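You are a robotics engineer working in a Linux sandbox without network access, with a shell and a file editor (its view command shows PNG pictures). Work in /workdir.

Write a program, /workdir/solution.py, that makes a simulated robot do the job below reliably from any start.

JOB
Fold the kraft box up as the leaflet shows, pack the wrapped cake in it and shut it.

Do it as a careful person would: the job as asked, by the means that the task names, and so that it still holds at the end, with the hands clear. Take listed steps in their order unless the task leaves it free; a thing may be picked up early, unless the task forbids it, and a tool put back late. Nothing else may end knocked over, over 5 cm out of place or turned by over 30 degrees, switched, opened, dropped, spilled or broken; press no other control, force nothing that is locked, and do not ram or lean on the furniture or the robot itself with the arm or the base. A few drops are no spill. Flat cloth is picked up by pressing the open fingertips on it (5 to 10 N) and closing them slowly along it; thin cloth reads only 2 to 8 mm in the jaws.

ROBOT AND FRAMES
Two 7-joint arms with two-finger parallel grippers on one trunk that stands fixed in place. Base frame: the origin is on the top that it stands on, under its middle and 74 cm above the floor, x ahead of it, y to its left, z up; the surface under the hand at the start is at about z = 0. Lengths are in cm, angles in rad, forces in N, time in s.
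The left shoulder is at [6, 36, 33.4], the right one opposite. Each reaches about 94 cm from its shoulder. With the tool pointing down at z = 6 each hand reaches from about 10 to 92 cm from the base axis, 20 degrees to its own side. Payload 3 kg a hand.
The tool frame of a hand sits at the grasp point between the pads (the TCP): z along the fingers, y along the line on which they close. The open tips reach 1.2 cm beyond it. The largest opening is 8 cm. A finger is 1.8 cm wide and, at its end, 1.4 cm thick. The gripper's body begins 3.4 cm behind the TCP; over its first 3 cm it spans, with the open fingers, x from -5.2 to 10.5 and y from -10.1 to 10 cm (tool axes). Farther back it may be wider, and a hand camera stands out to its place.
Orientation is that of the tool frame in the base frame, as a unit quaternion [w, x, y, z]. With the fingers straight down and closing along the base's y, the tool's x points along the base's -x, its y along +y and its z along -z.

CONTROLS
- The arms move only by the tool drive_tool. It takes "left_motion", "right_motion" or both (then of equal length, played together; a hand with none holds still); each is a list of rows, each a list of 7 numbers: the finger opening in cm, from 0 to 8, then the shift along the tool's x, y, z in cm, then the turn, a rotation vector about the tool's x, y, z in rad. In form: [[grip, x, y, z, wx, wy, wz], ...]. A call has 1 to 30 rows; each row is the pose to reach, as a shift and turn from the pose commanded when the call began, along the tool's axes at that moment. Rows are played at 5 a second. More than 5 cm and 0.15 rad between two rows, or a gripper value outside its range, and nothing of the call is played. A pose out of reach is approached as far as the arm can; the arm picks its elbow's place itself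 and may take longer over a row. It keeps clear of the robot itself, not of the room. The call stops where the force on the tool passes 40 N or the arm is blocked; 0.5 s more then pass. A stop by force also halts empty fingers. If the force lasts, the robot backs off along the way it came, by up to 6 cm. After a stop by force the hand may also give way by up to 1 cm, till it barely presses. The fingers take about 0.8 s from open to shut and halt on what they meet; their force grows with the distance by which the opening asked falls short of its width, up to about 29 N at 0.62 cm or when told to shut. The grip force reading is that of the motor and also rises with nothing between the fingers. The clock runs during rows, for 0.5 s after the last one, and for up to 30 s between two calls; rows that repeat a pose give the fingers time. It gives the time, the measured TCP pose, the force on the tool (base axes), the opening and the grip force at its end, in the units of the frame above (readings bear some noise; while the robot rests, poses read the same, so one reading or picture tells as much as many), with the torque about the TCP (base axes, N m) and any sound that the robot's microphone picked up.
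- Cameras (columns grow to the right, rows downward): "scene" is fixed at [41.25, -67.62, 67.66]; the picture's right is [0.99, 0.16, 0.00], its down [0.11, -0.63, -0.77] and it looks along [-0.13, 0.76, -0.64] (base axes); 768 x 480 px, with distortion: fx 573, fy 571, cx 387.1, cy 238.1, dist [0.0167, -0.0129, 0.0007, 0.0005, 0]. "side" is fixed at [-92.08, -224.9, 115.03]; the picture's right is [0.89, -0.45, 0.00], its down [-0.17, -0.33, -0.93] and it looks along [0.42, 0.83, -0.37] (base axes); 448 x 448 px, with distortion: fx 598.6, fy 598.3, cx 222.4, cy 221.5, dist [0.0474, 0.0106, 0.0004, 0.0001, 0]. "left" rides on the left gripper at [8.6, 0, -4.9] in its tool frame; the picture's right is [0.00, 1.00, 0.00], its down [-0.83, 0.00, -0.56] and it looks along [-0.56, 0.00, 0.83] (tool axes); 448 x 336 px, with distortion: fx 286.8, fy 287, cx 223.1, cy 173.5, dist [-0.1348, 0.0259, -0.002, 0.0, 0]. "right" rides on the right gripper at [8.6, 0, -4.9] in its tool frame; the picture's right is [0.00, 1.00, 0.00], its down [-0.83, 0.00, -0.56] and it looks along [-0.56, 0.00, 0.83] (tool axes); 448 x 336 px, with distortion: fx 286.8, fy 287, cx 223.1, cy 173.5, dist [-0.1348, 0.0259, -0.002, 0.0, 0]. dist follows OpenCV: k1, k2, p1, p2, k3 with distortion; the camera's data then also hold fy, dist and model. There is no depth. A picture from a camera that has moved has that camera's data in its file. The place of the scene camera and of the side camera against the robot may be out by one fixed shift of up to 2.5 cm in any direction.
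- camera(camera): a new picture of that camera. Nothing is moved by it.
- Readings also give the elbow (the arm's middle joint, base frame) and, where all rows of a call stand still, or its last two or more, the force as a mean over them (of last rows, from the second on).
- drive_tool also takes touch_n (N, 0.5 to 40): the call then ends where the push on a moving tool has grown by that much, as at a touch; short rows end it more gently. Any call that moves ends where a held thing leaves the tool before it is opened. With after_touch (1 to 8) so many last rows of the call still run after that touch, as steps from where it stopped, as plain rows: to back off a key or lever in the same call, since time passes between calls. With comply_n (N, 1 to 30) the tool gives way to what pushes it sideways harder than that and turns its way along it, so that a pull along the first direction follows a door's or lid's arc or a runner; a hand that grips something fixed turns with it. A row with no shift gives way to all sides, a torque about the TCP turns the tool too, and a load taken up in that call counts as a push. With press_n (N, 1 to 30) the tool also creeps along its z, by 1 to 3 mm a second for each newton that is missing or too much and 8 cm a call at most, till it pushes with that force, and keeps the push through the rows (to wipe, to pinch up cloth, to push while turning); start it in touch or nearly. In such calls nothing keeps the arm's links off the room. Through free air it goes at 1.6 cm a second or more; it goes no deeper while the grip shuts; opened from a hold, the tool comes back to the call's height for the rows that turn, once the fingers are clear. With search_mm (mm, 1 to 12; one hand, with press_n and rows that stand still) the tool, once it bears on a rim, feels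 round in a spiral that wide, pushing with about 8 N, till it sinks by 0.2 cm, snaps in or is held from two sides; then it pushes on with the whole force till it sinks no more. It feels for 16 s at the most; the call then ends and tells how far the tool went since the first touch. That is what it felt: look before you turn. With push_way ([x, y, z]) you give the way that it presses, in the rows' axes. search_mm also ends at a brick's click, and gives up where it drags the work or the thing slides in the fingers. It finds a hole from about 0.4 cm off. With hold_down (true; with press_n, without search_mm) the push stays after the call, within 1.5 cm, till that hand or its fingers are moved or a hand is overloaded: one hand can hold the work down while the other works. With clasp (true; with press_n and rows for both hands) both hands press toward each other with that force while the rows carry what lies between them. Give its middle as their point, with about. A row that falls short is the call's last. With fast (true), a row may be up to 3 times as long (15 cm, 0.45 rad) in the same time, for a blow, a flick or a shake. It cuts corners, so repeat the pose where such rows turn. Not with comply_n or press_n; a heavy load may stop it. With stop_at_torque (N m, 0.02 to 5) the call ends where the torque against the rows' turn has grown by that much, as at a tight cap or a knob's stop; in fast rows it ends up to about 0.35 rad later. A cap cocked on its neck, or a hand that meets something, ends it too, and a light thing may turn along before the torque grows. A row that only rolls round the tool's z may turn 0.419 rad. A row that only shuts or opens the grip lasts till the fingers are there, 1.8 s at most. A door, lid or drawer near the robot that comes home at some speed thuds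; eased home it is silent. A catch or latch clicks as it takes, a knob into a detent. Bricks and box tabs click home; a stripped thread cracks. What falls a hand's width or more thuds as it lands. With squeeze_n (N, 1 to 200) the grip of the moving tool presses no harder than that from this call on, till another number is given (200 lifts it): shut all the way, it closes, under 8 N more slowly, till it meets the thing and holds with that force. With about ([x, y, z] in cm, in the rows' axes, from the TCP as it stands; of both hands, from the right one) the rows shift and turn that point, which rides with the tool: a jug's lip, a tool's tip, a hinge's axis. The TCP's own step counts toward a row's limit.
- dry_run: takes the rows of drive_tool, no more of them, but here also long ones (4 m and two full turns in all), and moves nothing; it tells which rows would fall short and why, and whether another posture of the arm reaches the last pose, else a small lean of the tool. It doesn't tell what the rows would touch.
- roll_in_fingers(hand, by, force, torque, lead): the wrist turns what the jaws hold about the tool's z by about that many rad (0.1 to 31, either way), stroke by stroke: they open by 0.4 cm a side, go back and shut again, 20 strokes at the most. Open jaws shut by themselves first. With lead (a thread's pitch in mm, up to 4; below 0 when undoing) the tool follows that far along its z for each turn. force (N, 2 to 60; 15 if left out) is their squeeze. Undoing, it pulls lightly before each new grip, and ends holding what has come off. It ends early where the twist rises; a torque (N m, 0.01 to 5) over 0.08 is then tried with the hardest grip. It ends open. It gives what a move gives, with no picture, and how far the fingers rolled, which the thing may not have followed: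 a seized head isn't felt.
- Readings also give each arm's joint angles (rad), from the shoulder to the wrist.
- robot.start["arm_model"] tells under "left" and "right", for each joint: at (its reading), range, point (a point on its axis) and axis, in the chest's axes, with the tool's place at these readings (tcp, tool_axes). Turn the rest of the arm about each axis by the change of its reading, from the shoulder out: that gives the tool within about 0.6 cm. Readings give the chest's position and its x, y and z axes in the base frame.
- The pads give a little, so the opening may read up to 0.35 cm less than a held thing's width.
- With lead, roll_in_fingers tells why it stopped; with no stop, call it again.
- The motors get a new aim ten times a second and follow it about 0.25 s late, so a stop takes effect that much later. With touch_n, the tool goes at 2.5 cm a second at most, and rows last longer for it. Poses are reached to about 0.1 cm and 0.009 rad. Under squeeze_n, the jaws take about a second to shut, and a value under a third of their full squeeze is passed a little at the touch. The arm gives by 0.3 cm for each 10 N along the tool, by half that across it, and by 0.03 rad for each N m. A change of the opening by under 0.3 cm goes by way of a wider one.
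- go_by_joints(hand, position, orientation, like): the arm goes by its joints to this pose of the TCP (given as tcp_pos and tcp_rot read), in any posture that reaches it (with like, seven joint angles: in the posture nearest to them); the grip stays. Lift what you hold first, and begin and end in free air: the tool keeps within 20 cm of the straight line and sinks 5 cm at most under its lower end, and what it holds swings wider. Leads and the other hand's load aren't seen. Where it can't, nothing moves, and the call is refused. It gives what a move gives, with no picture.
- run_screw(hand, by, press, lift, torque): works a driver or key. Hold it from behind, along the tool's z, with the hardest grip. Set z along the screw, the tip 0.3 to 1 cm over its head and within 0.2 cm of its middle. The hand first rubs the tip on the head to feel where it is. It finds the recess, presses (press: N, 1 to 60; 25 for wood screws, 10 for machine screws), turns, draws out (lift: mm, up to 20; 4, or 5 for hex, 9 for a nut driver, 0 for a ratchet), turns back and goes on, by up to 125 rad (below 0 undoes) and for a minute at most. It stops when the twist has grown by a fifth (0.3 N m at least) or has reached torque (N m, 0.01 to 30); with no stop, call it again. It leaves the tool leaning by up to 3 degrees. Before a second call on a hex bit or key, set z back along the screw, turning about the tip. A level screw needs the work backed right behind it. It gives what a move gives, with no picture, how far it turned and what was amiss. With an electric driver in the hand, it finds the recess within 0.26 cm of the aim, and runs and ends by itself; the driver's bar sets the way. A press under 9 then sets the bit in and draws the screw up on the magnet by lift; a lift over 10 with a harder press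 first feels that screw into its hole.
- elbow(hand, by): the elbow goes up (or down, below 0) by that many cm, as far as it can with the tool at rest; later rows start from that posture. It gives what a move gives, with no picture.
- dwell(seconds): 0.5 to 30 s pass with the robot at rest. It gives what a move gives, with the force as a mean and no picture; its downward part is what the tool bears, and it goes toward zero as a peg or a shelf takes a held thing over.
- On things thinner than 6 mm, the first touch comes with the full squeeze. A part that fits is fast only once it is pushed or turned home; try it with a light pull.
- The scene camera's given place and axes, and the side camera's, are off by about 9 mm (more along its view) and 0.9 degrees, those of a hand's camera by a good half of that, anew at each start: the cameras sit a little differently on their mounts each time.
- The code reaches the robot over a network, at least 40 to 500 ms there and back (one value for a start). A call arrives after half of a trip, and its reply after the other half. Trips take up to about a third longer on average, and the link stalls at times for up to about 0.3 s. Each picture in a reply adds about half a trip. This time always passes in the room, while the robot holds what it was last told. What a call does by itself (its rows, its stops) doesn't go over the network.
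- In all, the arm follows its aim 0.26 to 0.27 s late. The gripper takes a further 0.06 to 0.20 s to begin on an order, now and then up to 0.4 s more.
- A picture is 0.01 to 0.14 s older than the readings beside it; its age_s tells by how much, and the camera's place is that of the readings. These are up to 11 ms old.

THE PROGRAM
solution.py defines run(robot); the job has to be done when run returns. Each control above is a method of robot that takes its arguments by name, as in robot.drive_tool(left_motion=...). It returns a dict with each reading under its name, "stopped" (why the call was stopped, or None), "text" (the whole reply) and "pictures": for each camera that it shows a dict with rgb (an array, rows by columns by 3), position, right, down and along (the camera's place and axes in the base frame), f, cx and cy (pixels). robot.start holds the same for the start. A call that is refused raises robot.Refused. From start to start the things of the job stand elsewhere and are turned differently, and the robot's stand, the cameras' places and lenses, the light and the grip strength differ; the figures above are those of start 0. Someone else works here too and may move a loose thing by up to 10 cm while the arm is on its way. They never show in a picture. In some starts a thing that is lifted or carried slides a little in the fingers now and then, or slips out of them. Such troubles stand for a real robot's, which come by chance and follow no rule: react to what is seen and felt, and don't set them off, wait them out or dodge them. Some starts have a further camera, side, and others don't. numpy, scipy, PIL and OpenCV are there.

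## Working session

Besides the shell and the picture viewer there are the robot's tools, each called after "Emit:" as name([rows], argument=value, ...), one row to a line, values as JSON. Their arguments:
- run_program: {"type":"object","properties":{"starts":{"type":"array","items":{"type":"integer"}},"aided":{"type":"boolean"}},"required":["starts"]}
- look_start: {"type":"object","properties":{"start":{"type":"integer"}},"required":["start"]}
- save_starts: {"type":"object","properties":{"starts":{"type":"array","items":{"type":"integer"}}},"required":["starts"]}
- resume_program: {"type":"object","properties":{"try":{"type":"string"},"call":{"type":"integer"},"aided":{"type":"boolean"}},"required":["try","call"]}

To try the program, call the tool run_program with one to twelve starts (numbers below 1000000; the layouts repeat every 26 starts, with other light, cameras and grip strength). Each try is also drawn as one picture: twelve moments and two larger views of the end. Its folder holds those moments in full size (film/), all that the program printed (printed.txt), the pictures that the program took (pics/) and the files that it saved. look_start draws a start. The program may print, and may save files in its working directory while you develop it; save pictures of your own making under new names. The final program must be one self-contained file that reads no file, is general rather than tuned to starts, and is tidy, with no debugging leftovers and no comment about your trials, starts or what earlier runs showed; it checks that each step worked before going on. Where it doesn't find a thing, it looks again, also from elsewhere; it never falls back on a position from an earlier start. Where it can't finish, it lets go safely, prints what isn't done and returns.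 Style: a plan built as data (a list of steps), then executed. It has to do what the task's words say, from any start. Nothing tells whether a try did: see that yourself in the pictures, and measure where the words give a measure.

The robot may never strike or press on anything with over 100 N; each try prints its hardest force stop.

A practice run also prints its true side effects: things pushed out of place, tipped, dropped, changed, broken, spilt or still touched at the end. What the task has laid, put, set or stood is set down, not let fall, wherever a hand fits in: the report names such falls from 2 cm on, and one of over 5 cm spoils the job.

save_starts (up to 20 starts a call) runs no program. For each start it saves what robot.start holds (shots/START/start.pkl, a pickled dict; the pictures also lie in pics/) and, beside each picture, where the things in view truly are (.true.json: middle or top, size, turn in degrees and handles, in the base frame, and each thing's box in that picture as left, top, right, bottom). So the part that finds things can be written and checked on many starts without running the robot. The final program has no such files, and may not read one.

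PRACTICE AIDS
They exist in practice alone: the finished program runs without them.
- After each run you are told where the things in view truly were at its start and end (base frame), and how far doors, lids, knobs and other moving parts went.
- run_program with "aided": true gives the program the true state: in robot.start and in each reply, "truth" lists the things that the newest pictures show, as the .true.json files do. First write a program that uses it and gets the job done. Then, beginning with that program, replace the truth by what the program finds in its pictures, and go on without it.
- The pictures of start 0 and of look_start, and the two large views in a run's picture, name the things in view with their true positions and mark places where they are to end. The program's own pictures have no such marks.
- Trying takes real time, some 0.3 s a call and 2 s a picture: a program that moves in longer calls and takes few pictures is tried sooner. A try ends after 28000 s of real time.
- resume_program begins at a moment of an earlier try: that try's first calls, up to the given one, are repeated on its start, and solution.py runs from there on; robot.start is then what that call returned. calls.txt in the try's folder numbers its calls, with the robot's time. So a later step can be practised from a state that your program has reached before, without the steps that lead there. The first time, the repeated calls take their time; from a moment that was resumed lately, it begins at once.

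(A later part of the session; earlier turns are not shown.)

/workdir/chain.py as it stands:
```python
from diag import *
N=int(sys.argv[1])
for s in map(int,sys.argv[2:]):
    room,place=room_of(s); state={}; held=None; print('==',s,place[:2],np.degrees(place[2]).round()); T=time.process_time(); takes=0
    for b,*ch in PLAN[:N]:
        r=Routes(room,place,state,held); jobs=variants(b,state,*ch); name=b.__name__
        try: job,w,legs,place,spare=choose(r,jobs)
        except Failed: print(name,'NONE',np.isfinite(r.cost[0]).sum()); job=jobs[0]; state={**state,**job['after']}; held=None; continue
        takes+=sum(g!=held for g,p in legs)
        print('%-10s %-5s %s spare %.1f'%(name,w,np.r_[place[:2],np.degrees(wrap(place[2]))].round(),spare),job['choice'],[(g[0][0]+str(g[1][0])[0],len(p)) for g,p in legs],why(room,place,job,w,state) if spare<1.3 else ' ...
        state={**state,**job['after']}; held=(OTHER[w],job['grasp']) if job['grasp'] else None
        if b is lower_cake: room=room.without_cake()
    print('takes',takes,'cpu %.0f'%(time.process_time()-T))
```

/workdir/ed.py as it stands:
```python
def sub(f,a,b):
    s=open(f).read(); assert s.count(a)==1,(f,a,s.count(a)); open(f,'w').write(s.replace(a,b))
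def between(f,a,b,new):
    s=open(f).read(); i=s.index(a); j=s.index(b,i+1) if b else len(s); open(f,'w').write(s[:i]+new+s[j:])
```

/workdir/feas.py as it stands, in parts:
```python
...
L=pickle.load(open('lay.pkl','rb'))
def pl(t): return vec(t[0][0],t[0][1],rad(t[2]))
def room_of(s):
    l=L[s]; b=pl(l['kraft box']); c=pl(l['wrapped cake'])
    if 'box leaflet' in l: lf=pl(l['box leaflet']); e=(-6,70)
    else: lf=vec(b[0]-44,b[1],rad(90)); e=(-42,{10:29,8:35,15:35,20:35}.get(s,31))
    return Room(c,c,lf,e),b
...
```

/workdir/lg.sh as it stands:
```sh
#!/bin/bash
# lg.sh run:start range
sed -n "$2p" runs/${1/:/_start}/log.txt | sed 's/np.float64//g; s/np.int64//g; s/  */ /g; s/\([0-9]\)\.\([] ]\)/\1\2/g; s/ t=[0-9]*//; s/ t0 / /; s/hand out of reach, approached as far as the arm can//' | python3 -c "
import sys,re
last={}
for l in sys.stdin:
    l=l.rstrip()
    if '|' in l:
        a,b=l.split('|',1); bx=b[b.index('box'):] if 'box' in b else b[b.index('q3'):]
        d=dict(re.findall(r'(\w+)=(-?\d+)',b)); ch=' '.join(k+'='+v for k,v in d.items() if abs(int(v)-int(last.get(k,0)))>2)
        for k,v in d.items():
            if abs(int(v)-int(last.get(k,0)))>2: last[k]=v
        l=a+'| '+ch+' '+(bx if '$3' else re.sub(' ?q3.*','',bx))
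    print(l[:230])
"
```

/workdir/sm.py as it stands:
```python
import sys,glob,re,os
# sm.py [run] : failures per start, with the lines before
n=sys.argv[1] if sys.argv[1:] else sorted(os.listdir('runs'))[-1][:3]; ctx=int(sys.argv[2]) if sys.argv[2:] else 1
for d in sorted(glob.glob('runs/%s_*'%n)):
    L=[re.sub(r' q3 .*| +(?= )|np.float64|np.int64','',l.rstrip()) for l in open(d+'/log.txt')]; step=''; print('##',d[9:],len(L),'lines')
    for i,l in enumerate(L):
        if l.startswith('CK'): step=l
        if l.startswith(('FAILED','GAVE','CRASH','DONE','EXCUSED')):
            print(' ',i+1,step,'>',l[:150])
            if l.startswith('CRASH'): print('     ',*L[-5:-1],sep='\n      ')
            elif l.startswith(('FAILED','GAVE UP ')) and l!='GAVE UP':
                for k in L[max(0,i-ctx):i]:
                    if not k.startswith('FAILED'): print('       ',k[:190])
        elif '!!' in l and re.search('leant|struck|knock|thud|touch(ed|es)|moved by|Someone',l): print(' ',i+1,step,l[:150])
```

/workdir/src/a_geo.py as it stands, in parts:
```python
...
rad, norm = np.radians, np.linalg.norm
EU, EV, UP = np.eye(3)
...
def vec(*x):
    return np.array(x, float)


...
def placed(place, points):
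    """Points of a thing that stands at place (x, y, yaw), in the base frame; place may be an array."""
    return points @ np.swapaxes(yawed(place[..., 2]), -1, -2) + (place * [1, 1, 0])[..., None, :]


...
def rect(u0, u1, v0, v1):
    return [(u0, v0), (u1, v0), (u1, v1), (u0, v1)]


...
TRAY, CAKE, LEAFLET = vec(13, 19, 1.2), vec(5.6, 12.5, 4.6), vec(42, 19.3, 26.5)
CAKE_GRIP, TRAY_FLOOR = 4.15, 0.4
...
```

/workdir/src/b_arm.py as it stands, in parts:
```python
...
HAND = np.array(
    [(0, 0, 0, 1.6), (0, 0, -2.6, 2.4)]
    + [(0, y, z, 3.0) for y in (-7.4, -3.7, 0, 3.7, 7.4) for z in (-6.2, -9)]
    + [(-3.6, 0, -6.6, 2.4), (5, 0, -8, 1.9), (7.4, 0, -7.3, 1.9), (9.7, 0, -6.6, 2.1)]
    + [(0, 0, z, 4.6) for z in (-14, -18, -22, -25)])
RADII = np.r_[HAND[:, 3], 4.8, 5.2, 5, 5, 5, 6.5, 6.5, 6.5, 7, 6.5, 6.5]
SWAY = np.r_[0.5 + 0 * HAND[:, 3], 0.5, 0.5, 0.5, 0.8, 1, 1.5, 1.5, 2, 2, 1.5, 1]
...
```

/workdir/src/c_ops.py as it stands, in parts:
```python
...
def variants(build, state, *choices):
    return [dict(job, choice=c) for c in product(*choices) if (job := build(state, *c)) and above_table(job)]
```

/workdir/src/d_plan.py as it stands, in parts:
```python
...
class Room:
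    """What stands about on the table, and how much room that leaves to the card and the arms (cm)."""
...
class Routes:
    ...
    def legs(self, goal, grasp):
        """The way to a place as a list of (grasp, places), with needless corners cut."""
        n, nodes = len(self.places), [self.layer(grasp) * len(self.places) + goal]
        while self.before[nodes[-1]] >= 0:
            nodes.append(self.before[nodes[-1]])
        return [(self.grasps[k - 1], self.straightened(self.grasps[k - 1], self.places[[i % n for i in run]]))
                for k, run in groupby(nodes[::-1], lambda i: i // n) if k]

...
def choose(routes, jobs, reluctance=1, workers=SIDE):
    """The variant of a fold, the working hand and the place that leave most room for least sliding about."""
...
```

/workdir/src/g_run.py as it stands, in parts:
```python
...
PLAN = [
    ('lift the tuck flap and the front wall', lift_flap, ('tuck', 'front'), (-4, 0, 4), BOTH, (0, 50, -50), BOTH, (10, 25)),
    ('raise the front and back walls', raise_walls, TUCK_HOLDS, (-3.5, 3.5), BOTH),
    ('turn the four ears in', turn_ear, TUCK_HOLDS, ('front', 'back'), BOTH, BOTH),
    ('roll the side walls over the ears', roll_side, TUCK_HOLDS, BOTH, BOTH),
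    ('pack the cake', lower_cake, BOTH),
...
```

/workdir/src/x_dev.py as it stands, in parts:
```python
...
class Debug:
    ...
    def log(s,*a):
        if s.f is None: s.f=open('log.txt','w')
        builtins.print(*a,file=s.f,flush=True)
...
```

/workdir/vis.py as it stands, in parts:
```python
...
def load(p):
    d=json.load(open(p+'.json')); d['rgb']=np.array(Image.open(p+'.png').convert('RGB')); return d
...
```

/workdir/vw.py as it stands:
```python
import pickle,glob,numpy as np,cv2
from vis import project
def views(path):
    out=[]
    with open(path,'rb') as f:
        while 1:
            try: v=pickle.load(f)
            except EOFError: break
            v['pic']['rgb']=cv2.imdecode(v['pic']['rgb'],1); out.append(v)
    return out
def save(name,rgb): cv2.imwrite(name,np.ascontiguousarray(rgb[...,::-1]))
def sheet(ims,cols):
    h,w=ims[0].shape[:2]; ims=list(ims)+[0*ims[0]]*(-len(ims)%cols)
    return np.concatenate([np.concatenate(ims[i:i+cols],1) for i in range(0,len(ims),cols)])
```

```bash
cd /workdir; cat feas.py | cut -c1-260; python3 sm.py 062 2 | cut -c1-220
```

```text
import sys,time,pickle
exec(''.join(open(f'src/{f}.py').read() for f in('a_geo','b_arm','c_ops','d_plan')))
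s=open('src/g_run.py').read(); exec(s[s.index('TUCK_HOLDS ='):])
L=pickle.load(open('lay.pkl','rb'))
def pl(t): return vec(t[0][0],t[0][1],rad(t[2]))
def room_of(s):
    l=L[s]; b=pl(l['kraft box']); c=pl(l['wrapped cake'])
    if 'box leaflet' in l: lf=pl(l['box leaflet']); e=(-6,70)
    else: lf=vec(b[0]-44,b[1],rad(90)); e=(-42,{10:29,8:35,15:35,20:35}.get(s,31))
    return Room(c,c,lf,e),b
if __name__=='__main__':
  N=int(sys.argv[1])
  for s in map(int,sys.argv[2:]):
    room,place=room_of(s); state={}; held=None; print('==',s,place[:2],np.degrees(place[2]).round())
    for b,*ch in PLAN[:N]:
        t=time.time(); r=Routes(room,place,state,held); t1=time.time(); jobs=variants(b,state,*ch); name=b.__name__
        try: job,w,legs,place,spare=choose(r,jobs)
        except Failed: print(name,'NONE',np.isfinite(r.cost[0]).sum()); job=jobs[0]; state={**state,**job['after']}; held=None; continue
        print('%-10s %-5s %s spare %.1f'%(name,w,np.r_[place[:2],np.degrees(wrap(place[2]))].round(),spare),job['choice'],[(g[0][0]+str(g[1][0])[0],*g[1][1:],len(p)) for g,p in legs],'%.0f+%.0fs'%(t1-t,time.time()-t1),flush=True)
        state={**state,**job['after']}; held=(OTHER[w],job['grasp']) if job['grasp'] else None
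## start26 13 lines
  12  > GAVE UP there is no clear way for an arm
         travel right stops 0 score 0.2 room 2.7 0
         jump refused it found no way there; nothing moved
## start27 415 lines
  228 CK 258 roll_side > FAILED the tabs did not click
        290 squeezed r [ 8.4 -0.1 4.6] F [1. 2. 0.] g=0.66 | B=84 F=84 lbe=75 lfe=81 lw=-2 L=-63 rbe=90 rfe=90 ri=109 rw=-1 ro=90 rt=72 T=55 box [0. 0. 0.] t1 t=708
        293 squeezed r [ 8.3 -0.1 4.6] F [ 1. -1. -1.] g=0.66 | B=84 F=84 lbe=75 lfe=81 lw=-2 L=-63 rbe=90 rfe=90 ri=107 rw=-1 ro=90 rt=73 T=56 box [0. 0.1 0. ] t1 t=713
  413 CK 501 shut_lid > DONE
## start28 55 lines
  41 CK 46 lift_flap  !! the right forearm leant on something, up to 10 N
  42 CK 46 lift_flap  !! the right forearm leant on something, up to 12 N
  45 CK 46 lift_flap  !! the left wrist leant on something, up to 63 N
  47 CK 46 lift_flap > FAILED a hand was stopped on its way
         !! the left wrist leant on something, up to 63 N
         !! stopped in row 2 (left hand): the force on the tool passed its limit at 56 N (the readings are from after the stop) (hand on the other arm); the commanded pose is now the measured one
  48 CK 46 lift_flap  !! the left wrist leant on something, up to 8 N
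  50 CK 46 lift_flap  !! the right forearm leant on something, up to 6 N
  54 CK 46 lift_flap > GAVE UP a hand was stopped on its way
         jump refused it found no way there; nothing moved
         !! left hand out of reach, approached as far as the arm can: row 29 (row 29: the arm would meet the other arm; short by 0.9 cm and 0.14 rad)
## start31 284 lines
  254 CK 305 roll_side > FAILED a hand was stopped on its way
         jump refused it found no way there; nothing moved
         !! left hand out of reach, approached as far as the arm can: row 16 (row 16: the arm would meet the other arm; short by 2.2 cm and 0.017 rad)
  268 CK 329 roll_side > FAILED a hand was stopped on its way
         jump refused it found no way there; nothing moved
         !! left hand out of reach, approached as far as the arm can: row 16 (row 16: the arm would meet the other arm; short by 0.8 cm and 0.0 rad)
  282 CK 343 roll_side > FAILED a hand was stopped on its way
         jump refused it found no way there; nothing moved
         !! left hand out of reach, approached as far as the arm can: row 16 (row 16: the arm would meet the other arm; short by 1.1 cm and 0.017 rad)
  283 CK 343 roll_side > GAVE UP a hand was stopped on its way
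         !! left hand out of reach, approached as far as the arm can: row 16 (row 16: the arm would meet the other arm; short by 1.1 cm and 0.017 rad)
## start36 13 lines
  12  > GAVE UP there is no clear way for an arm
         travel right stops 0 score 0.1 room 2.6 0
         jump refused it found no way there; nothing moved
## start40 294 lines
  32 CK 45 lift_flap > FAILED a hand was stopped on its way
         fits glance *1129/0.89 sd [0.07 0.07 0.2 ] err [-0. 0.03 -0.11]
         !! right hand out of reach, approached as far as the arm can: row 1 (row 1: the arm is stretched; short by 0.5 cm and 0.0 rad)
  264 CK 311 roll_side > FAILED a hand was stopped on its way
         jump refused it found no way there; nothing moved
         !! left hand out of reach, approached as far as the arm can: row 14 (row 14: the arm would meet the other arm; short by 1.7 cm and 0.017 rad)
  278 CK 337 roll_side > FAILED a hand was stopped on its way
         jump refused it found no way there; nothing moved
         !! left hand out of reach, approached as far as the arm can: row 13 (row 13: the arm would meet the other arm; short by 3.5 cm and 0.07 rad)
  292 CK 353 roll_side > FAILED a hand was stopped on its way
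         jump refused it found no way there; nothing moved
         !! left hand out of reach, approached as far as the arm can: row 16 (row 16: the arm would meet the other arm; short by 0.4 cm and 0.0 rad)
  293 CK 353 roll_side > GAVE UP
## start45 317 lines
  62 CK 81 lift_flap > FAILED a hand was stopped on its way
         93 slid l [-0. -6.1 5.2] F [ 1. -0. 1.] g=0.16 | B=1 F=88 box [ 0.1 -0. -0.2] t1 t=190
         !! left hand out of reach, approached as far as the arm can: row 2 (row 2: the arm would meet the robot's body; short by 1.0 cm and 0.0 rad)
  237 CK 245 roll_side > FAILED a hand was stopped on its way
        278 go l [-7. 0.2 7.6] F [-2. -8. 30.] g=4.62 | B=75 F=75 lbe=138 lfe=140 li=61 lw=-5 lo=106 lt=23 L=-52 rbe=74 rfe=96 rw=-1 T=52 box [-0.5 0.4 -2. ] t0 t=633
         !! stopped in row 2 (left hand): the force on the tool passed its limit at 46 N (the readings are from after the stop); the commanded pose is now the measured one
  276 CK 285 roll_side > FAILED the tabs did not click
        326 squeezed l [-8.3 -0.1 4.7] F [-1. 3. 0.] g=0.69 | B=82 F=81 lbe=90 lfe=90 li=122 lw=-5 lo=90 lt=56 L=-62 rbe=75 rfe=82 rw=-1 T=54 box [-0. 0.1 -1. ] t1 t=716
        329 squeezed l [-8.3 -0.1 4.6] F [-0. 3. 1.] g=0.60 | B=83 F=83 lbe=90 lfe=90 li=124 lw=-5 lo=90 lt=56 L=-61 rbe=75 rfe=82 rw=-1 T=54 box [-0.1 0.2 -1. ] t1 t=721
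  315 CK 338 roll_side > FAILED the tabs did not click
        376 squeezed l [-8.4 -0.1 4.6] F [-1. 0. -0.] g=0.61 | B=83 F=83 lbe=90 lfe=90 li=124 lw=-5 lo=90 lt=55 L=-60 rbe=75 rfe=81 rw=-1 T=53 box [-0. 0.1 0. ] t1 t=804
        379 squeezed l [-8.4 -0.1 4.5] F [-0. 1. 1.] g=0.61 | B=83 F=83 lbe=90 lfe=90 li=123 lw=-5 lo=90 lt=57 L=-60 rbe=75 rfe=81 rw=-1 T=52 box [-0.1 0.1 0. ] t1 t=810
  316 CK 338 roll_side > GAVE UP
## start50 73 lines
  59 CK 79 lift_flap > FAILED there is no clear way for an arm
         fits find 471/0.92 *471/0.92 sd [0.06 0.1 0.31] err [-0.03 0.02 0.11]
         travel right stops 0 score 1.6 room 4.1 0
  65 CK 101 lift_flap > FAILED there is no clear way for an arm
        == right ('front', -4, -1, 50, -1, 25) spare -0.2 [(('left', ('tuck', -1, 25, -1)), array([16., 16., 82.]))]
         travel right stops 0 score 1.7 room 4.2 0
  71 CK 105 lift_flap > FAILED there is no clear way for an arm
        == right ('front', -4, -1, 50, -1, 25) spare -0.2 [(('left', ('tuck', -1, 25, -1)), array([16., 16., 82.]))]
         travel right stops 0 score 1.7 room 4.2 0
  72 CK 105 lift_flap > GAVE UP there is no clear way for an arm
         travel right stops 0 score 1.7 room 4.2 0
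```

```bash
cd /workdir; grep -n '^CK' runs/062_start27/log.txt | tr '\n' ' '; echo; a=$(grep -n '^CK 258' runs/062_start27/log.txt | cut -d: -f1); b=$(grep -n '^CK 385' runs/062_start27/log.txt | cut -d: -f1); ./lg.sh 062:27 $a,$b | grep -v 'fits\|travel'
```

```text
27:CK 45 lift_flap 53:CK 84 lift_flap 82:CK 128 raise_walls 108:CK 160 turn_ear 129:CK 181 turn_ear 146:CK 197 turn_ear 167:CK 220 turn_ear 196:CK 258 roll_side 231:CK 301 roll_side 272:CK 348 roll_side 307:CK 385 lower_cake 335:CK 423 fold_wing 360:CK 461 fold_wing 386:CK 501 shut_lid 
CK 258 roll_side
== right ((1, 25, -1), 1, 1) spare 2.4 [(('left', ('tuck', 1, 25, -1)), array([ 18., -2., -36]))]
261 slid l [ 4.3 20.1 12.6] F [ 1 -0 0] g=0.18 | B=78 F=88 lbe=75 lfe=82 lw=-3 L=-75 rbe=74 rfe=81 T=65 box [-0.4 1.4 0 ]
== right ((1, 25, -1), 1, 1) spare 2.3 [(('left', ('tuck', 1, 25, -1)), array([ 17., -3., -36]))]
264 go l [ 0.9 20.1 19 ] F [-0 -0 1] g=0.18 | B=81 L=-63 T=56 box [ 0.2 -0.5 0 ] t10
266 enter r [23.9 -0.4 12.1] F [-0 -0 0] g=7.99 |  box [0 0 0] t10
269 settle r [21.7 -0.1 7.6] F [-0 -0 -0] g=7.99 |  box [0 0 0] t10
270 go r [18.2 0 4.7] F [ 0 0 -0] g=7.99 |  box [0 0 0] t10
271 go r [16.4 -0 9.7] F [-1 -1 -0] g=7.99 | B=84 ri=7 ro=25 rt=8 box [-0.3 0.4 0 ] t3
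272 go r [14.1 0 11.8] F [-0 -1 -1] g=7.99 | rbe=77 ro=41 box [-0.2 0.2 0 ]
273 go r [11.6 0.1 13.5] F [0 0 0] g=7.10 | F=84 rbe=83 rfe=84 ro=57 box [-0.2 0.1 0 ] t1
274 go r [ 8.6 0 14 ] F [ 0 -0 -0] g=6.23 | B=81 rbe=87 rfe=87 ro=76 box [-0.1 0 0 ] t1
275 go r [ 5.7 0 13.3] F [ 0 -0 1] g=5.22 | L=-60 rbe=90 rfe=90 ro=90 T=53 box [-0.1 0.1 0 ]
276 go r [ 3.5 0.1 11.8] F [ 1 -1 0] g=4.37 | rbe=94 rfe=95 ri=13 rt=45 box [-0.1 0 1 ]
277 wait r [ 3.6 0.1 11.8] F [1 0 2] g=3.98 |  box [-0.2 -0 0 ]
278 go r [23.5 0 7.6] F [1 1 0] g=6.97 | rbe=80 rfe=82 ri=1 ro=46 rt=23 box [-0.5 0 0 ]
279 go r [18.9 0.1 8.3] F [-0 -0 1] g=6.97 | ro=54 box [-0.4 -0.1 0 ]
280 go r [15.4 -0 9.1] F [ 0 0 -0] g=6.97 | F=81 rbe=86 rfe=86 ro=71 rt=26 box [-0.4 -0 0 ]
281 go r [12.4 -0 8.7] F [0 1 1] g=6.97 | ri=4 ro=84 rt=30 box [-0.4 -0 0 ]
282 go r [8.9 0 8.5] F [ 0 -0 2] g=5.74 | rbe=92 rfe=92 ri=8 ro=90 rt=41 box [-0.1 0 0 ]
283 go r [7.3 0.1 7.4] F [1 0 1] g=5.28 | rbe=95 rfe=95 ri=15 rt=71 box [-0.2 -0.1 0 ]
284 go r [7 0.2 5.9] F [0 0 2] g=4.46 | ri=45 rt=74 box [-0.2 -0.1 0 ]
285 go r [7.3 0.1 4.8] F [ 1 -1 1] g=3.00 | B=84 rbe=90 rfe=91 ri=75 box [ 0 -0.2 1 ]
286 go r [7.8 0.2 4.4] F [ 2 0 -0] g=1.72 | ri=94 box [ 0.1 -0.3 1 ]
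287 squeezed r [8.3 0.1 4.6] F [ 1 -1 -0] g=0.66 | L=-63 ri=111 rt=69 box [ 0.2 -0.2 1 ] t1
290 squeezed r [ 8.4 -0.1 4.6] F [1 2 0] g=0.66 | F=84 rt=72 box [0 0 0] t1
293 squeezed r [ 8.3 -0.1 4.6] F [ 1 -1 -1] g=0.66 | ri=107 T=56 box [0 0.1 0 ] t1
FAILED the tabs did not click
CK 301 roll_side
== right ((1, 25, -1), 1, 1) spare 2.6 [(('left', ('tuck', 1, 25, -1)), array([ 18., -1., -37]))]
307 take1 l [ 4.2 22.4 9.9] F [ 1 -1 -0] g=0.20 | L=-86 ri=104 rt=75 T=69 box [-0.1 -0.6 0 ] t6
310 take3 l [ 4.3 20 12.6] F [0 0 0] g=0.15 | L=-80 T=64 box [0.1 0.7 0 ]
310 slid l [ 4.3 20 12.6] F [0 0 0] g=0.15 |  box [0.1 0.7 0 ]
313 go l [ 1.4 19.1 19.1] F [-0 0 -1] g=0.15 | L=-64 T=54 box [0.1 0.1 0 ] t10
315 enter r [23.8 0.1 12 ] F [-0 -1 0] g=8.00 |  box [0 0 0] t10
317 settle r [21.7 0 7.6] F [-0 -0 -0] g=8.00 |  box [0 0 0] t10
318 go r [18.4 -0.1 4.7] F [0 0 0] g=8.00 |  box [0 0 0] t10
319 go r [16.5 -0.1 9.7] F [-1 0 1] g=8.00 | L=-61 box [-0.3 -0.1 0 ]
320 go r [14.1 -0 11.9] F [-1 0 -0] g=8.00 |  box [-0.3 -0.1 0 ]
321 go r [11.5 -0.1 13.6] F [0 0 0] g=6.99 |  box [-0.3 -0.1 0 ]
322 go r [ 8.7 -0.1 14.1] F [-0 1 -0] g=6.00 |  box [-0.3 -0.1 0 ]
323 go r [ 5.8 -0 13.5] F [-0 -0 0] g=4.97 |  box [-0.3 -0.1 0 ]
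324 go r [ 3.6 0 12 ] F [-1 -1 0] g=3.98 |  box [-0.3 -0.1 0 ]
325 wait r [ 3.6 -0 12 ] F [ 0 -0 -0] g=3.98 |  box [-0.3 -0.1 0 ]
326 go r [23.7 0 7.8] F [-0 -1 0] g=6.96 |  box [-0.3 -0.1 0 ]
327 go r [19 -0 8.4] F [-1 -0 -1] g=6.96 |  box [-0.3 -0.1 0 ]
328 go r [15.5 -0.1 9.3] F [-0 0 -1] g=6.96 |  box [-0.3 -0.1 0 ]
329 go r [12.6 -0 8.9] F [-1 0 -0] g=6.96 |  box [-0.3 -0.1 0 ]
330 go r [ 9.2 -0.1 8.6] F [-0 1 -0] g=5.57 |  box [-0.3 -0.1 0 ]
331 go r [ 7.5 -0 7.6] F [0 0 1] g=5.27 |  box [-0.3 -0.1 0 ]
332 go r [7.1 0 6.2] F [0 0 0] g=4.44 |  box [-0.2 -0.1 0 ]
333 go r [ 7.6 -0.1 4.9] F [1 1 1] g=2.89 |  box [-0.1 -0.2 1 ]
334 go r [ 8 -0 4.4] F [ 1 -0 -1] g=1.59 |  box [-0.1 -0.2 1 ]
335 squeezed r [ 8.5 -0 4.6] F [ 1 -1 1] g=0.59 | ri=107 box [-0.2 -0.1 0 ]
338 squeezed r [ 8.4 -0 4.6] F [ 2 -0 0] g=0.61 | L=-65 ri=103 rt=78 box [-0 -0.1 1 ] t1
341 squeezed r [ 8.3 -0.1 4.6] F [ 2 -1 -0] g=0.62 | ri=97 rt=83 box [ 0.1 -0.1 1 ] t1
 !! heard: click, click
343 click r [ 8.3 -0 4 ] F [-1 -5 24] g=0.65 | L=-62 ri=93 rt=88 box [ 0 -0.2 1 ] t1
344 go r [ 8.4 -0.2 12.5] F [-1 0 0] g=2.95 |  box [-0.2 -0.1 0 ]
345 go l [ 4.7 20.7 12.5] F [-0 -1 0] g=0.15 | L=-80 T=65 box [0 0 1] t1
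CK 348 roll_side
== right ((1, 25, -1), -1, -1) spare 1.9 [(('left', ('tuck', 1, 25, -1)), array([40., 31., 42]))]
351 slid l [ 4.5 20.3 12.4] F [ 0 -1 -0] g=0.15 |  box [-0 0.4 1 ] t1
354 go l [ 7.2 18.8 17.5] F [ 1 -0 0] g=0.15 | L=-65 T=53 box [-0.2 0.1 0 ] t11
357 enter r [-23.8 0.1 12 ] F [-0 0 -1] g=7.98 |  box [0 0 0] t11
360 settle r [-21.7 -0 7.6] F [-0 0 -1] g=7.98 |  box [0.1 0 0 ] t11
361 go r [-18.4 -0.1 4.7] F [ 1 -0 0] g=7.98 |  box [0.1 0 0 ] t11
362 go r [-16.6 -0.1 9.8] F [-0 0 -0] g=7.98 | li=7 lo=27 lt=8 box [0.4 0.6 0 ] t1
363 go r [-14.1 -0.1 11.9] F [-1 0 -0] g=7.99 | lbe=79 lo=38 lt=13 box [ 0.2 0.6 -1 ] t1
364 go r [-11.7 -0.1 13.4] F [-1 -0 -1] g=6.99 | lbe=84 lo=55 L=-62 box [ 0.2 0.5 -1 ] t1
365 go r [-8.6 -0.1 14.1] F [ 0 0 -0] g=6.03 | lbe=87 lfe=87 lo=74 lt=10 box [ 0.2 0.5 -1 ] t1
366 go r [-5.7 -0.2 13.4] F [-1 -1 1] g=5.03 | lbe=90 lfe=90 lo=90 box [ 0.1 0.4 -1 ] t1
367 go r [-3.7 -0.1 12 ] F [-2 0 1] g=4.01 | li=14 lt=42 box [-0.1 0.5 -1 ]
368 wait r [-3.7 -0.1 12 ] F [-0 1 0] g=4.01 |  box [-0 0.6 -1 ]
369 go r [-23.8 -0.2 7.7] F [ 0 -1 0] g=7.04 | lbe=82 lfe=82 li=1 lo=47 lt=21 box [ 0.3 0.4 -1 ] t1
370 go r [-19.1 -0.1 8.4] F [ 0 -0 0] g=7.04 | lo=53 box [ 0.3 0.4 -1 ] t1
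371 go r [-15.5 -0 9.4] F [0 1 0] g=7.04 | lbe=87 lfe=87 lo=70 box [ 0.3 0.4 -1 ] t1
372 go r [-12.5 -0 8.9] F [-0 0 0] g=7.04 | li=4 lo=84 lt=27 box [ 0.1 0.4 -1 ]
373 go r [-9 -0 8.6] F [-0 1 -0] g=5.57 | lbe=90 lfe=90 li=7 lo=90 lt=37 box [-0.1 0.5 -1 ]
374 go r [-7.5 -0.1 7.6] F [1 0 1] g=5.29 | li=10 lt=74 box [-0 0.4 -1 ]
375 go r [-7.1 -0.1 6.2] F [0 1 1] g=4.48 | li=27 lt=90 box [-0 0.4 -1 ]
376 go r [-7.5 -0.1 4.9] F [-0 1 0] g=2.73 | li=58 box [ 0 0.4 -1 ]
377 go r [-7.9 -0.1 4.6] F [-1 1 2] g=1.88 | li=73 box [ 0.1 0.3 -1 ]
378 squeezed r [-8.4 -0.1 4.8] F [-0 1 0] g=0.63 | li=109 lt=71 L=-66 box [ 0.1 0.2 -1 ] t1
 !! heard: click, click
380 click r [-8.4 -0 4 ] F [0 1 1] g=0.63 | li=92 lt=88 box [ 0.1 0.2 -1 ]
381 go r [-8.3 -0 13.3] F [0 0 0] g=2.96 | L=-63 box [ 0.1 0.2 -1 ]
382 go l [ 4 20.9 12.4] F [-0 -0 0] g=0.15 | L=-79 T=65 box [-0.1 0.1 -1 ] t4
CK 385 lower_cake
```

```bash
cd /workdir; python3 - <<'E'
import pickle,sys
exec(open('vb.py').read())
for r in ('27','45'):
    C=pickle.load(open('runs/062_start%s/ck.pkl'%r,'rb'))
    print(r,[(n,pickle.loads(C[n])[6][2]) for n in sorted(C) if 270<n<345 and pickle.loads(C[n])[6] and pickle.loads(C[n])[6][2]>=17])
E
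sed -n 286,296p runs/062_start27/calls.txt | cut -c1-200; a=$(grep -n '^CK 245' runs/062_start45/log.txt | cut -d: -f1); ./lg.sh 062:45 $a,280 | grep -v 'travel'; cat t_c.py | head -30 | cut -c1-220
```

```text
27 [(283, 17), (284, 18), (285, 19), (286, 20), (331, 17), (332, 18), (333, 19), (334, 20), (343, 21), (344, 22)]
45 [(277, 17), (278, 18), (319, 17), (320, 18), (321, 19), (322, 20)]
286 701.3 s drive_tool
287 702.9 s drive_tool
288 704.1 s drive_tool
289 706.4 s drive_tool
290 707.9 s drive_tool
291 709.1 s drive_tool
292 711.6 s drive_tool
293 713.2 s drive_tool
294 714.4 s drive_tool
295 717.0 s drive_tool
296 719.0 s drive_tool
CK 245 roll_side
== left ((1, 25, 1), -1, -1) spare 2.1 [(('right', ('tuck', 1, 25, 1)), array([ 26., -28., -139]))]
247 slid r [ 4.5 20 12.5] F [ 1 -1 -0] g=0.15 | B=75 F=90 lbe=75 lfe=80 lw=-6 L=-72 rbe=74 rfe=81 T=64 box [-0.3 1.9 0 ]
 fits find 475/0.91 *476/0.91 sd [0.08 0.07 0.32] err [-0.09 -0.04 -0.23]
== left ((1, 25, 1), -1, -1) spare 1.6 [(('right', ('tuck', 1, 25, 1)), array([ 26., -27., -139]))]
251 slid r [ 4.4 19.9 12.5] F [1 0 1] g=0.18 |  box [-0.3 2.1 0 ]
 fits find 510/0.92 *510/0.93 sd [0.1 0.09 0.32] err [-0.08 -0.03 -0.11]
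== left ((1, 25, 1), -1, -1) spare 1.5 [(('right', ('tuck', 1, 25, 1)), array([ 25., -30., -139]))]
255 slid r [ 4.5 19.8 12.6] F [-0 0 0] g=0.18 | B=70 F=86 L=-64 rfe=96 box [0.1 2.5 1 ]
 fits find 481/0.91 *481/0.90 sd [0.09 0.08 0.36] err [-0.14 -0.16 -0.59] rfe-15
258 go r [ 7.2 21.1 17.6] F [-1 -0 0] g=0.23 | F=81 L=-60 ro=9 T=56 box [ 0.6 -1.1 2 ] t12
 fits glance *287/0.10 sd [0.27 0.27 0.81] err [ 0.33 -0.58 2.11] T+9 L-21 B+12 rbe+6 F+9 ro-9
260 enter l [-23.1 -1.9 12.1] F [1 0 0] g=8.00 |  box [0 0 0] t12
263 settle l [-21.7 0 7.6] F [-1 0 1] g=8.00 | B=73 box [0 0 0] t12
264 go l [-18.3 0 4.7] F [ 0 0 -1] g=8.00 | rfe=105 box [0 0 0] t12
265 go l [-16.6 0.2 9.6] F [-1 0 -1] g=8.00 | B=76 F=77 li=7 lo=23 lt=8 rfe=95 box [-0.4 0.3 -3 ] t4
266 go l [-14 0.1 11.7] F [-0 0 -0] g=8.00 | lo=37 box [-0.4 0.3 -3 ] t4
267 go l [-11.6 0.2 13.4] F [-1 -1 -0] g=7.10 | lo=52 box [-0.4 0.3 -3 ] t4
268 go l [-8.6 0.1 14 ] F [-0 0 0] g=6.05 | lbe=84 lfe=85 lo=72 lt=5 box [-0.4 0.3 -3 ] t4
269 go l [-5.7 0.1 13.3] F [-1 0 0] g=5.06 | lbe=91 lfe=91 lo=91 box [-0.4 0.3 -3 ] t3
270 go l [-3.7 0.2 12 ] F [-2 2 3] g=4.02 | lbe=122 lfe=129 li=12 lo=99 lt=19 L=-53 T=53 box [-0.5 0.5 -2 ] t1
271 wait l [-3.6 0.1 11.9] F [-2 3 2] g=4.02 |  box [-0.5 0.5 -2 ] t1
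272 go l [-23.7 0.1 7.8] F [-0 0 -0] g=6.94 | lbe=75 lfe=81 li=1 lo=51 lt=7 ro=1 box [-0.4 0.6 -2 ] t1
273 go l [-19 0.1 8.4] F [-0 0 0] g=6.94 | lo=55 box [-0.4 0.6 -2 ] t1
274 go l [-15.4 -0.1 9.2] F [ 0 0 -0] g=6.94 | lbe=84 lfe=85 lo=73 box [-0.4 0.6 -2 ] t1
275 go l [-12.6 0.1 8.8] F [-1 0 1] g=6.94 | lbe=89 lfe=89 lo=88 box [-0.4 0.6 -2 ] t1
276 go l [-9.1 0 8.6] F [-2 -0 -0] g=5.60 | lbe=113 lfe=118 li=10 lo=97 lt=17 box [-0.3 0.5 -3 ] t2
277 go l [-7.4 0.1 7.8] F [1 2 3] g=5.23 | lbe=135 lfe=138 lo=105 lt=40 box [-0.5 0.5 -2 ]
278 go l [-7 0.2 7.6] F [-2 -8 30] g=4.62 | lbe=138 li=61 lt=23 box [-0.5 0.4 -2 ]
 !! stopped in row 2 (left hand): the force on the tool passed its limit at 46 N (the readings are from after the stop); the commanded pose is now the measured one
FAILED a hand was stopped on its way
 fits find *448/0.62 359/0.21 sd [0.19 0.2 0.38] err [ 0.2 -0.15 -0.05] li-32 lt-18 lo-61 F+7 rfe-7 rbe+7
CK 285 roll_side
== left ((-1, 25, -1), -1, -1) spare 2.2 [(('right', ('tuck', -1, 25, -1)), array([ 24., -26., -141]))]
 fits glance *636/0.44 sd [0.25 0.37 0.56] err [0.19 0.15 0.53] rbe+7 li-32 lt-19 lo-59
291 take1 r [-4.2 25.6 4.8] F [-1 -0 -0] g=0.20 | B=54 lbe=80 lfe=82 li=32 lo=57 lt=18 L=-67 rfe=82 T=85 box [ 0.1 -1 0 ] t10
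295 take3 r [-4.3 19.9 12.6] F [ 0 -0 0] g=0.16 | B=77 L=-73 T=64 box [0.2 1.6 0 ]
296 slid r [-4.2 19.9 12.5] F [ 0 -0 -1] g=0.21 |  box [0 1.6 0 ]
 fits find *298/0.68 298/0.67 sd [0.14 0.11 0.45] err [ 0.09 -0.26 0.21] li-32 lt-18 lo-56
== left ((-1, 25, -1), -1, -1) spare 2.2 [(('right', ('tuck', -1, 25, -1)), array([ 23., -25., -141]))]
300 go r [-0.9 20.1 19 ] F [-0 0 0] g=0.18 | L=-63 rbe=80 rfe=89 T=55 box [-0.4 -0.5 0 ] t10
 fits glance *-131/0.14 sd [0.29 0.24 0.66] err [-0.45 -0.04 -0.1 ] T+10 L-24 lt-18 li-32 lo-55 B+6 rfe-8
302 enter l [-24.1 -0.4 12 ] F [-0 0 -1] g=8.00 |  box [0 0 0] t10
305 settle l [-21.6 -0 7.6] F [1 0 1] g=8.00 |  box [0 0 0] t10
306 go l [-18.4 0 4.7] F [-1 -0 0] g=8.00 |  box [0 0 0] t10
307 go l [-16.7 0.1 9.8] F [0 1 0] g=8.00 | B=80 rbe=75 rfe=82 box [0.3 0 0 ] t1
308 go l [-14.2 0.2 11.9] F [ 0 0 -0] g=8.00 | lbe=84 lo=67 box [ 0.4 -0 0 ] t1
309 go l [-11.7 0.1 13.6] F [ 0 0 -1] g=7.00 | lo=58 box [ 0.4 -0 0 ] t1
310 go l [-8.7 0 14.1] F [-0 0 0] g=6.05 |  box [ 0.4 -0 0 ] t1
311 go l [-5.8 0.1 13.5] F [ 0 -0 -0] g=5.05 | lfe=85 li=38 lo=74 lt=22 L=-60 box [ 0.4 -0 0 ] t1
312 go l [-3.6 0.2 11.8] F [1 0 0] g=4.03 | lbe=88 lfe=88 li=46 lo=84 lt=27 T=52 box [ 0.4 -0 0 ]
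313 wait l [-3.6 0.2 11.8] F [-0 0 1] g=4.03 |  box [ 0.4 -0 0 ]
314 go l [-23.7 0 7.6] F [ 1 -0 0] g=7.05 | lbe=82 lfe=82 li=32 lo=57 lt=18 box [ 0.4 -0 0 ]
315 go l [-19.1 0.2 8.3] F [ 1 -1 -0] g=7.05 |  box [ 0.4 -0 0 ]
316 go l [-15.5 0.1 9.1] F [ 1 -1 0] g=7.05 | lo=60 box [ 0.4 -0 0 ]
317 go l [-12.6 0.1 8.8] F [0 0 1] g=7.05 | lbe=86 lfe=85 li=39 lo=71 lt=22 box [ 0.4 -0 0 ]
318 go l [-9.2 0.1 8.6] F [-0 -0 0] g=5.64 | lbe=89 lfe=88 lo=85 box [ 0.4 -0 0 ]
319 go l [-7.6 0.1 7.6] F [-1 -0 1] g=5.25 | lfe=92 li=56 lo=90 lt=32 box [ 0.3 -0.1 0 ]
320 go l [-7.1 0.1 6.1] F [-0 -0 1] g=4.46 | lbe=95 li=77 lt=42 box [ 0.3 -0.1 -1 ]
321 go l [-7.5 0.1 5 ] F [0 0 2] g=3.01 | lbe=90 li=111 lt=35 box [ 0.2 -0.2 -1 ]
322 go l [-8 0.1 4.8] F [-1 2 4] g=1.98 | li=121 lt=40 box [ 0.2 -0.2 -1 ]
323 squeezed l [-8.5 0.1 4.8] F [-1 -0 0] g=0.89 | li=125 lt=50 box [ 0.2 -0.2 -1 ]
326 squeezed l [-8.3 -0.1 4.7] F [-1 3 0] g=0.69 | F=81 li=122 lt=56 box [-0 0.1 -1 ] t1
329 squeezed l [-8.3 -0.1 4.6] F [-0 3 1] g=0.60 | B=83 box [-0.1 0.2 -1 ] t1
FAILED the tabs did not click
 fits find *241/0.65 241/0.66 sd [0.14 0.12 0.43] err [ 0.22 -0.19 0.17] li-74 F-8 lt-29 lo-58
CK 338 roll_side
== left ((-1, 25, -1), -1, -1) spare 2.3 [(('right', ('tuck', -1, 25, -1)), array([ 24., -26., -141]))]
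import time
def run(robot):
    DEBUG.reply(robot.start,0); job=Job(robot); rig=job.rig; rng=np.random.default_rng(1); out=[]; t0=time.time()
    job.room=truth_room(job); job.place=true_place(DEBUG.T)
    for h in SIDE:
      for other in (park_way(OTHER[h])[:2],(vec(20,-75*SIDE[h],35),tool(-UP,-EU))):
        job.travel(OTHER[h],(*other,8))
        job.travel(h,(vec(27,0,24),tool(-UP,yawed(-SIDE[h]*0.6)@-EU),8))
        p0,R0,_=rig.aim[h]; n=0
        while n<110:
            a=rng.uniform(0,6.28); R=turn(rad(rng.uniform(0,45))*vec(np.cos(a),np.sin(a),0))@yawed(rng.uniform(-2.2,2.2))@R0
            p=vec(rng.uniform(2,40),rng.uniform(-32,32),rng.uniform(2,18))
            k=np.linspace(0,1,12); P=p0+k[:,None]*(p-p0); RR=R0@turn(k[:,None]*rotvec(R0.T@R))
            q,sp,S=posture(h,P,RR); body=(body_gap(S,SIDE[h])-RADII)[:,:-2].min(-1); arm=arm_gap(S,rig.spheres(OTHER[h]))
            room=np.minimum(np.minimum(sp,body),arm)
            if abs(np.diff(q,axis=0)).max()>0.8 or room.min()<-1 or room[-1]>room.min()+0.3 or min(body[-1],arm[-1])>6 and sp[-1]>1.5: continue
            r=robot.dry_run(**{h+'_motion':[np.r_[8,R0.T@(P[i]-p0),rotvec(R0.T@RR[i])].tolist() for i in (3,6,9,11)]}); n+=1
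            out.append((h,p,R,rig.reading(OTHER[h],'joint angles'),r['text']))
        pickle.dump(out,open('guard2.pkl','wb')); DEBUG.log(len(out),time.time()-t0)
```

```bash
cd /workdir; cp -r src src_old11; python3 - <<'E'
from ed import *
sub('src/b_arm.py',"""    + [(0, 0, z, 4.6) for z in (-14, -18, -22, -25)])
RADII = np.r_[HAND[:, 3], 4.8, 5.2, 5, 5, 5, 6.5, 6.5, 6.5, 7, 6.5, 6.5]""","""    + [(0, 0, -14, 4.6), (0, 0, -18, 4.6), (0, 0, -22, 4.9), (0, 0, -25, 5.5)])
RADII = np.r_[HAND[:, 3], 4.8, 5.4, 6.2, 5.6, 5.2, 6.5, 6.5, 6.5, 7, 6.5, 6.5]""")
between('feas.py',"def room_of","if __name__","""def room_of(s):
    l=L[s]; b=pl(l['kraft box']); c=pl(l['wrapped cake'])
    if 'box leaflet' in l: lf=pl(l['box leaflet']); back=placed(lf,np.pad(rect(-21,21,-9.65,9.65),((0,0),(0,1))))[:,0].max(); e=(back-78,back); lo,hi=-85,back
    else: lf=vec(b[0]-44,b[1],rad(90)); e=(-42,{10:29,8:35,15:35,20:35}.get(s,31)); lo,hi=lf[0]-10,85
    return Room((lo,-max(67,-c[1]+16)),(hi,max(67,c[1]+16)),e,{'leaflet':(lf,LEAFLET),'tray':(c,TRAY),'cake':(c,CAKE+TRAY_FLOOR*UP)}),b
""")
sub('chain.py',"try: job,w,legs,place,spare=choose(r,jobs)","try: job,w,legs,spare=choose(r,jobs); place=legs[-1][1][-1] if legs else place")
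sub('chain.py',"""    for b,*ch in PLAN[:N]:
        r=""","""    for _,b,*ch in PLAN[:N]:
      while variants(b,state,*ch):
        r=""")
E
grep -h '^room' runs/062_*/log.txt | cut -c1-200; python3 - <<'E'
import re,glob,numpy as np
for f in sorted(glob.glob('/workdir/runs/062_*/log.txt')):
    D=np.array([[float(x) for x in m] for m in re.findall(r'gap (\S+) real (\S+) dev (\S+) (\S+)',open(f).read())])
    if len(D): k=D[:,0]<8; print(f[-20:-8],len(D),'dev pct',np.percentile(D[:,2:].max(1),[50,80,95,100]).round(1),'real-gap',np.percentile((D[:,1]-D[:,0])[k],[0,5,50,95]).round(1) if k.any() else '')
E
export OMP_NUM_THREADS=1; (nohup python3 chain.py 7 $(seq 0 12) > f1.txt 2>&1 &); (nohup python3 chain.py 7 $(seq 13 25) > f2.txt 2>&1 &); sleep 45; cat f1.txt
```

```text
room [ -85. -108.] [72. 71.] [-5. 72.] {'leaflet': [58.0, -9.2, -78.1], 'tray': [15.4, -58.4, -91.4], 'cake': [15.4, -58.4, -91.4], 0: [19.5, -93.0, 0.0]}
room [ -46. -107.] [85. 98.] [-46.  31.] {'leaflet': [-34.4, -16.9, 94.4], 'tray': [11.4, 18.0, -84.7], 'cake': [11.4, 18.0, -84.7], 0: [5.5, 55.5, 0.0]}
room [-44. -76.] [ 85. 106.] [-44.  30.] {'leaflet': [-32.8, 19.5, 86.9], 'tray': [15.4, 59.3, 63.0], 'cake': [15.4, 59.3, 63.0], 0: [5.5, 89.0, 0.0]}
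room [-85. -74.] [ 65. 105.] [-10.  65.] {'leaflet': [54.2, 15.0, -86.3], 'tray': [15.6, -18.2, -55.2], 'cake': [15.6, -18.2, -55.2], 0: [14.0, -55.5, 0.0]}
room [ -41. -101.] [85. 79.] [-41.  35.] {'leaflet': [-27.7, -14.2, 100.6], 'tray': [20.5, 22.6, 4.7], 'cake': [20.5, 22.6, 4.7], 0: [10.5, 60.5, 0.0]}
room [ -85. -102.] [ 58. 105.] [-20.  58.] {'leaflet': [46.6, 12.8, -86.3], 'tray': [1.5, -17.1, 11.8], 'cake': [1.5, -17.1, 11.8], 0: [4.0, -55.5, 0.0]}
/062_start27 195 dev pct [ 3.4  8.1 14.2 21.3] real-gap [-3.  -2.7  0.   1.4]
/062_start28 4 dev pct [0.4 0.9 1.5 1.7] real-gap [0.1 0.1 0.1 0.1]
/062_start31 113 dev pct [ 5.   9.6 24.5 36.2] real-gap [-2.2 -1.7  0.   1.5]
/062_start40 114 dev pct [2.  4.8 7.  7.6] real-gap [-1.4 -1.2  0.   0.3]
/062_start45 148 dev pct [ 1.9  3.9  5.7 11.4] real-gap [-0.1 -0.1  0.   0.1]
/062_start50 14 dev pct [ 4.8  5.2  8.5 14.7] real-gap [-0.2 -0.1  0.   0.1]
== 0 [13.4 13. ] -93.0
lift_flap  left  [  7.  13. -93.] spare 0.8 ('tuck', 4, -1, 50, 1, 25) [('r0', 6)] {'arms': 0.8, 'hold q6': 0.9}
lift_flap  left  [ 27.  23. 147.] spare 1.1 ('front', -4, 1, 0, 1, 25) [('lt', 28)] {'card/things': 1.1}
raise_walls right [ 23.  13. -23.] spare 2.2 ((1, 25, -1), 3.5, 1) [('lt', 13), ('rf', 7), ('rf', 36), ('lt', 5)] 
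turn_ear   right [ 23.   9. -13.] spare 2.6 ((1, 25, -1), 'front', 1, -1) [('lt', 5)] 
turn_ear   right [ 25.   5. -23.] spare 2.1 ((1, 25, -1), 'back', -1, 1) [('lt', 5)] 
turn_ear   right [ 31.  -5. -33.] spare 1.2 ((1, 25, -1), 'front', -1, -1) [('lt', 12)] {'work q4': 1.2, 'card/things': 1.5, 'hold things': 1.6}
turn_ear   right [ 25.  -3. -33.] spare 2.3 ((-1, 25, 1), 'back', 1, 1) [('lt', 6), ('lt', 3)] 
roll_side  right [ 25.  -1. -33.] spare 2.1 ((1, 25, -1), 1, 1) [('lt', 3), ('lt', 1)] 
roll_side  left  [  23.   -1. -133.] spare 2.6 ((0, 0, 1), -1, -1) [('lt', 3), ('rt', 19)] 
lower_cake right [  23.   -1. -133.] spare 2.4 (1,) [('rt', 1)] 
```

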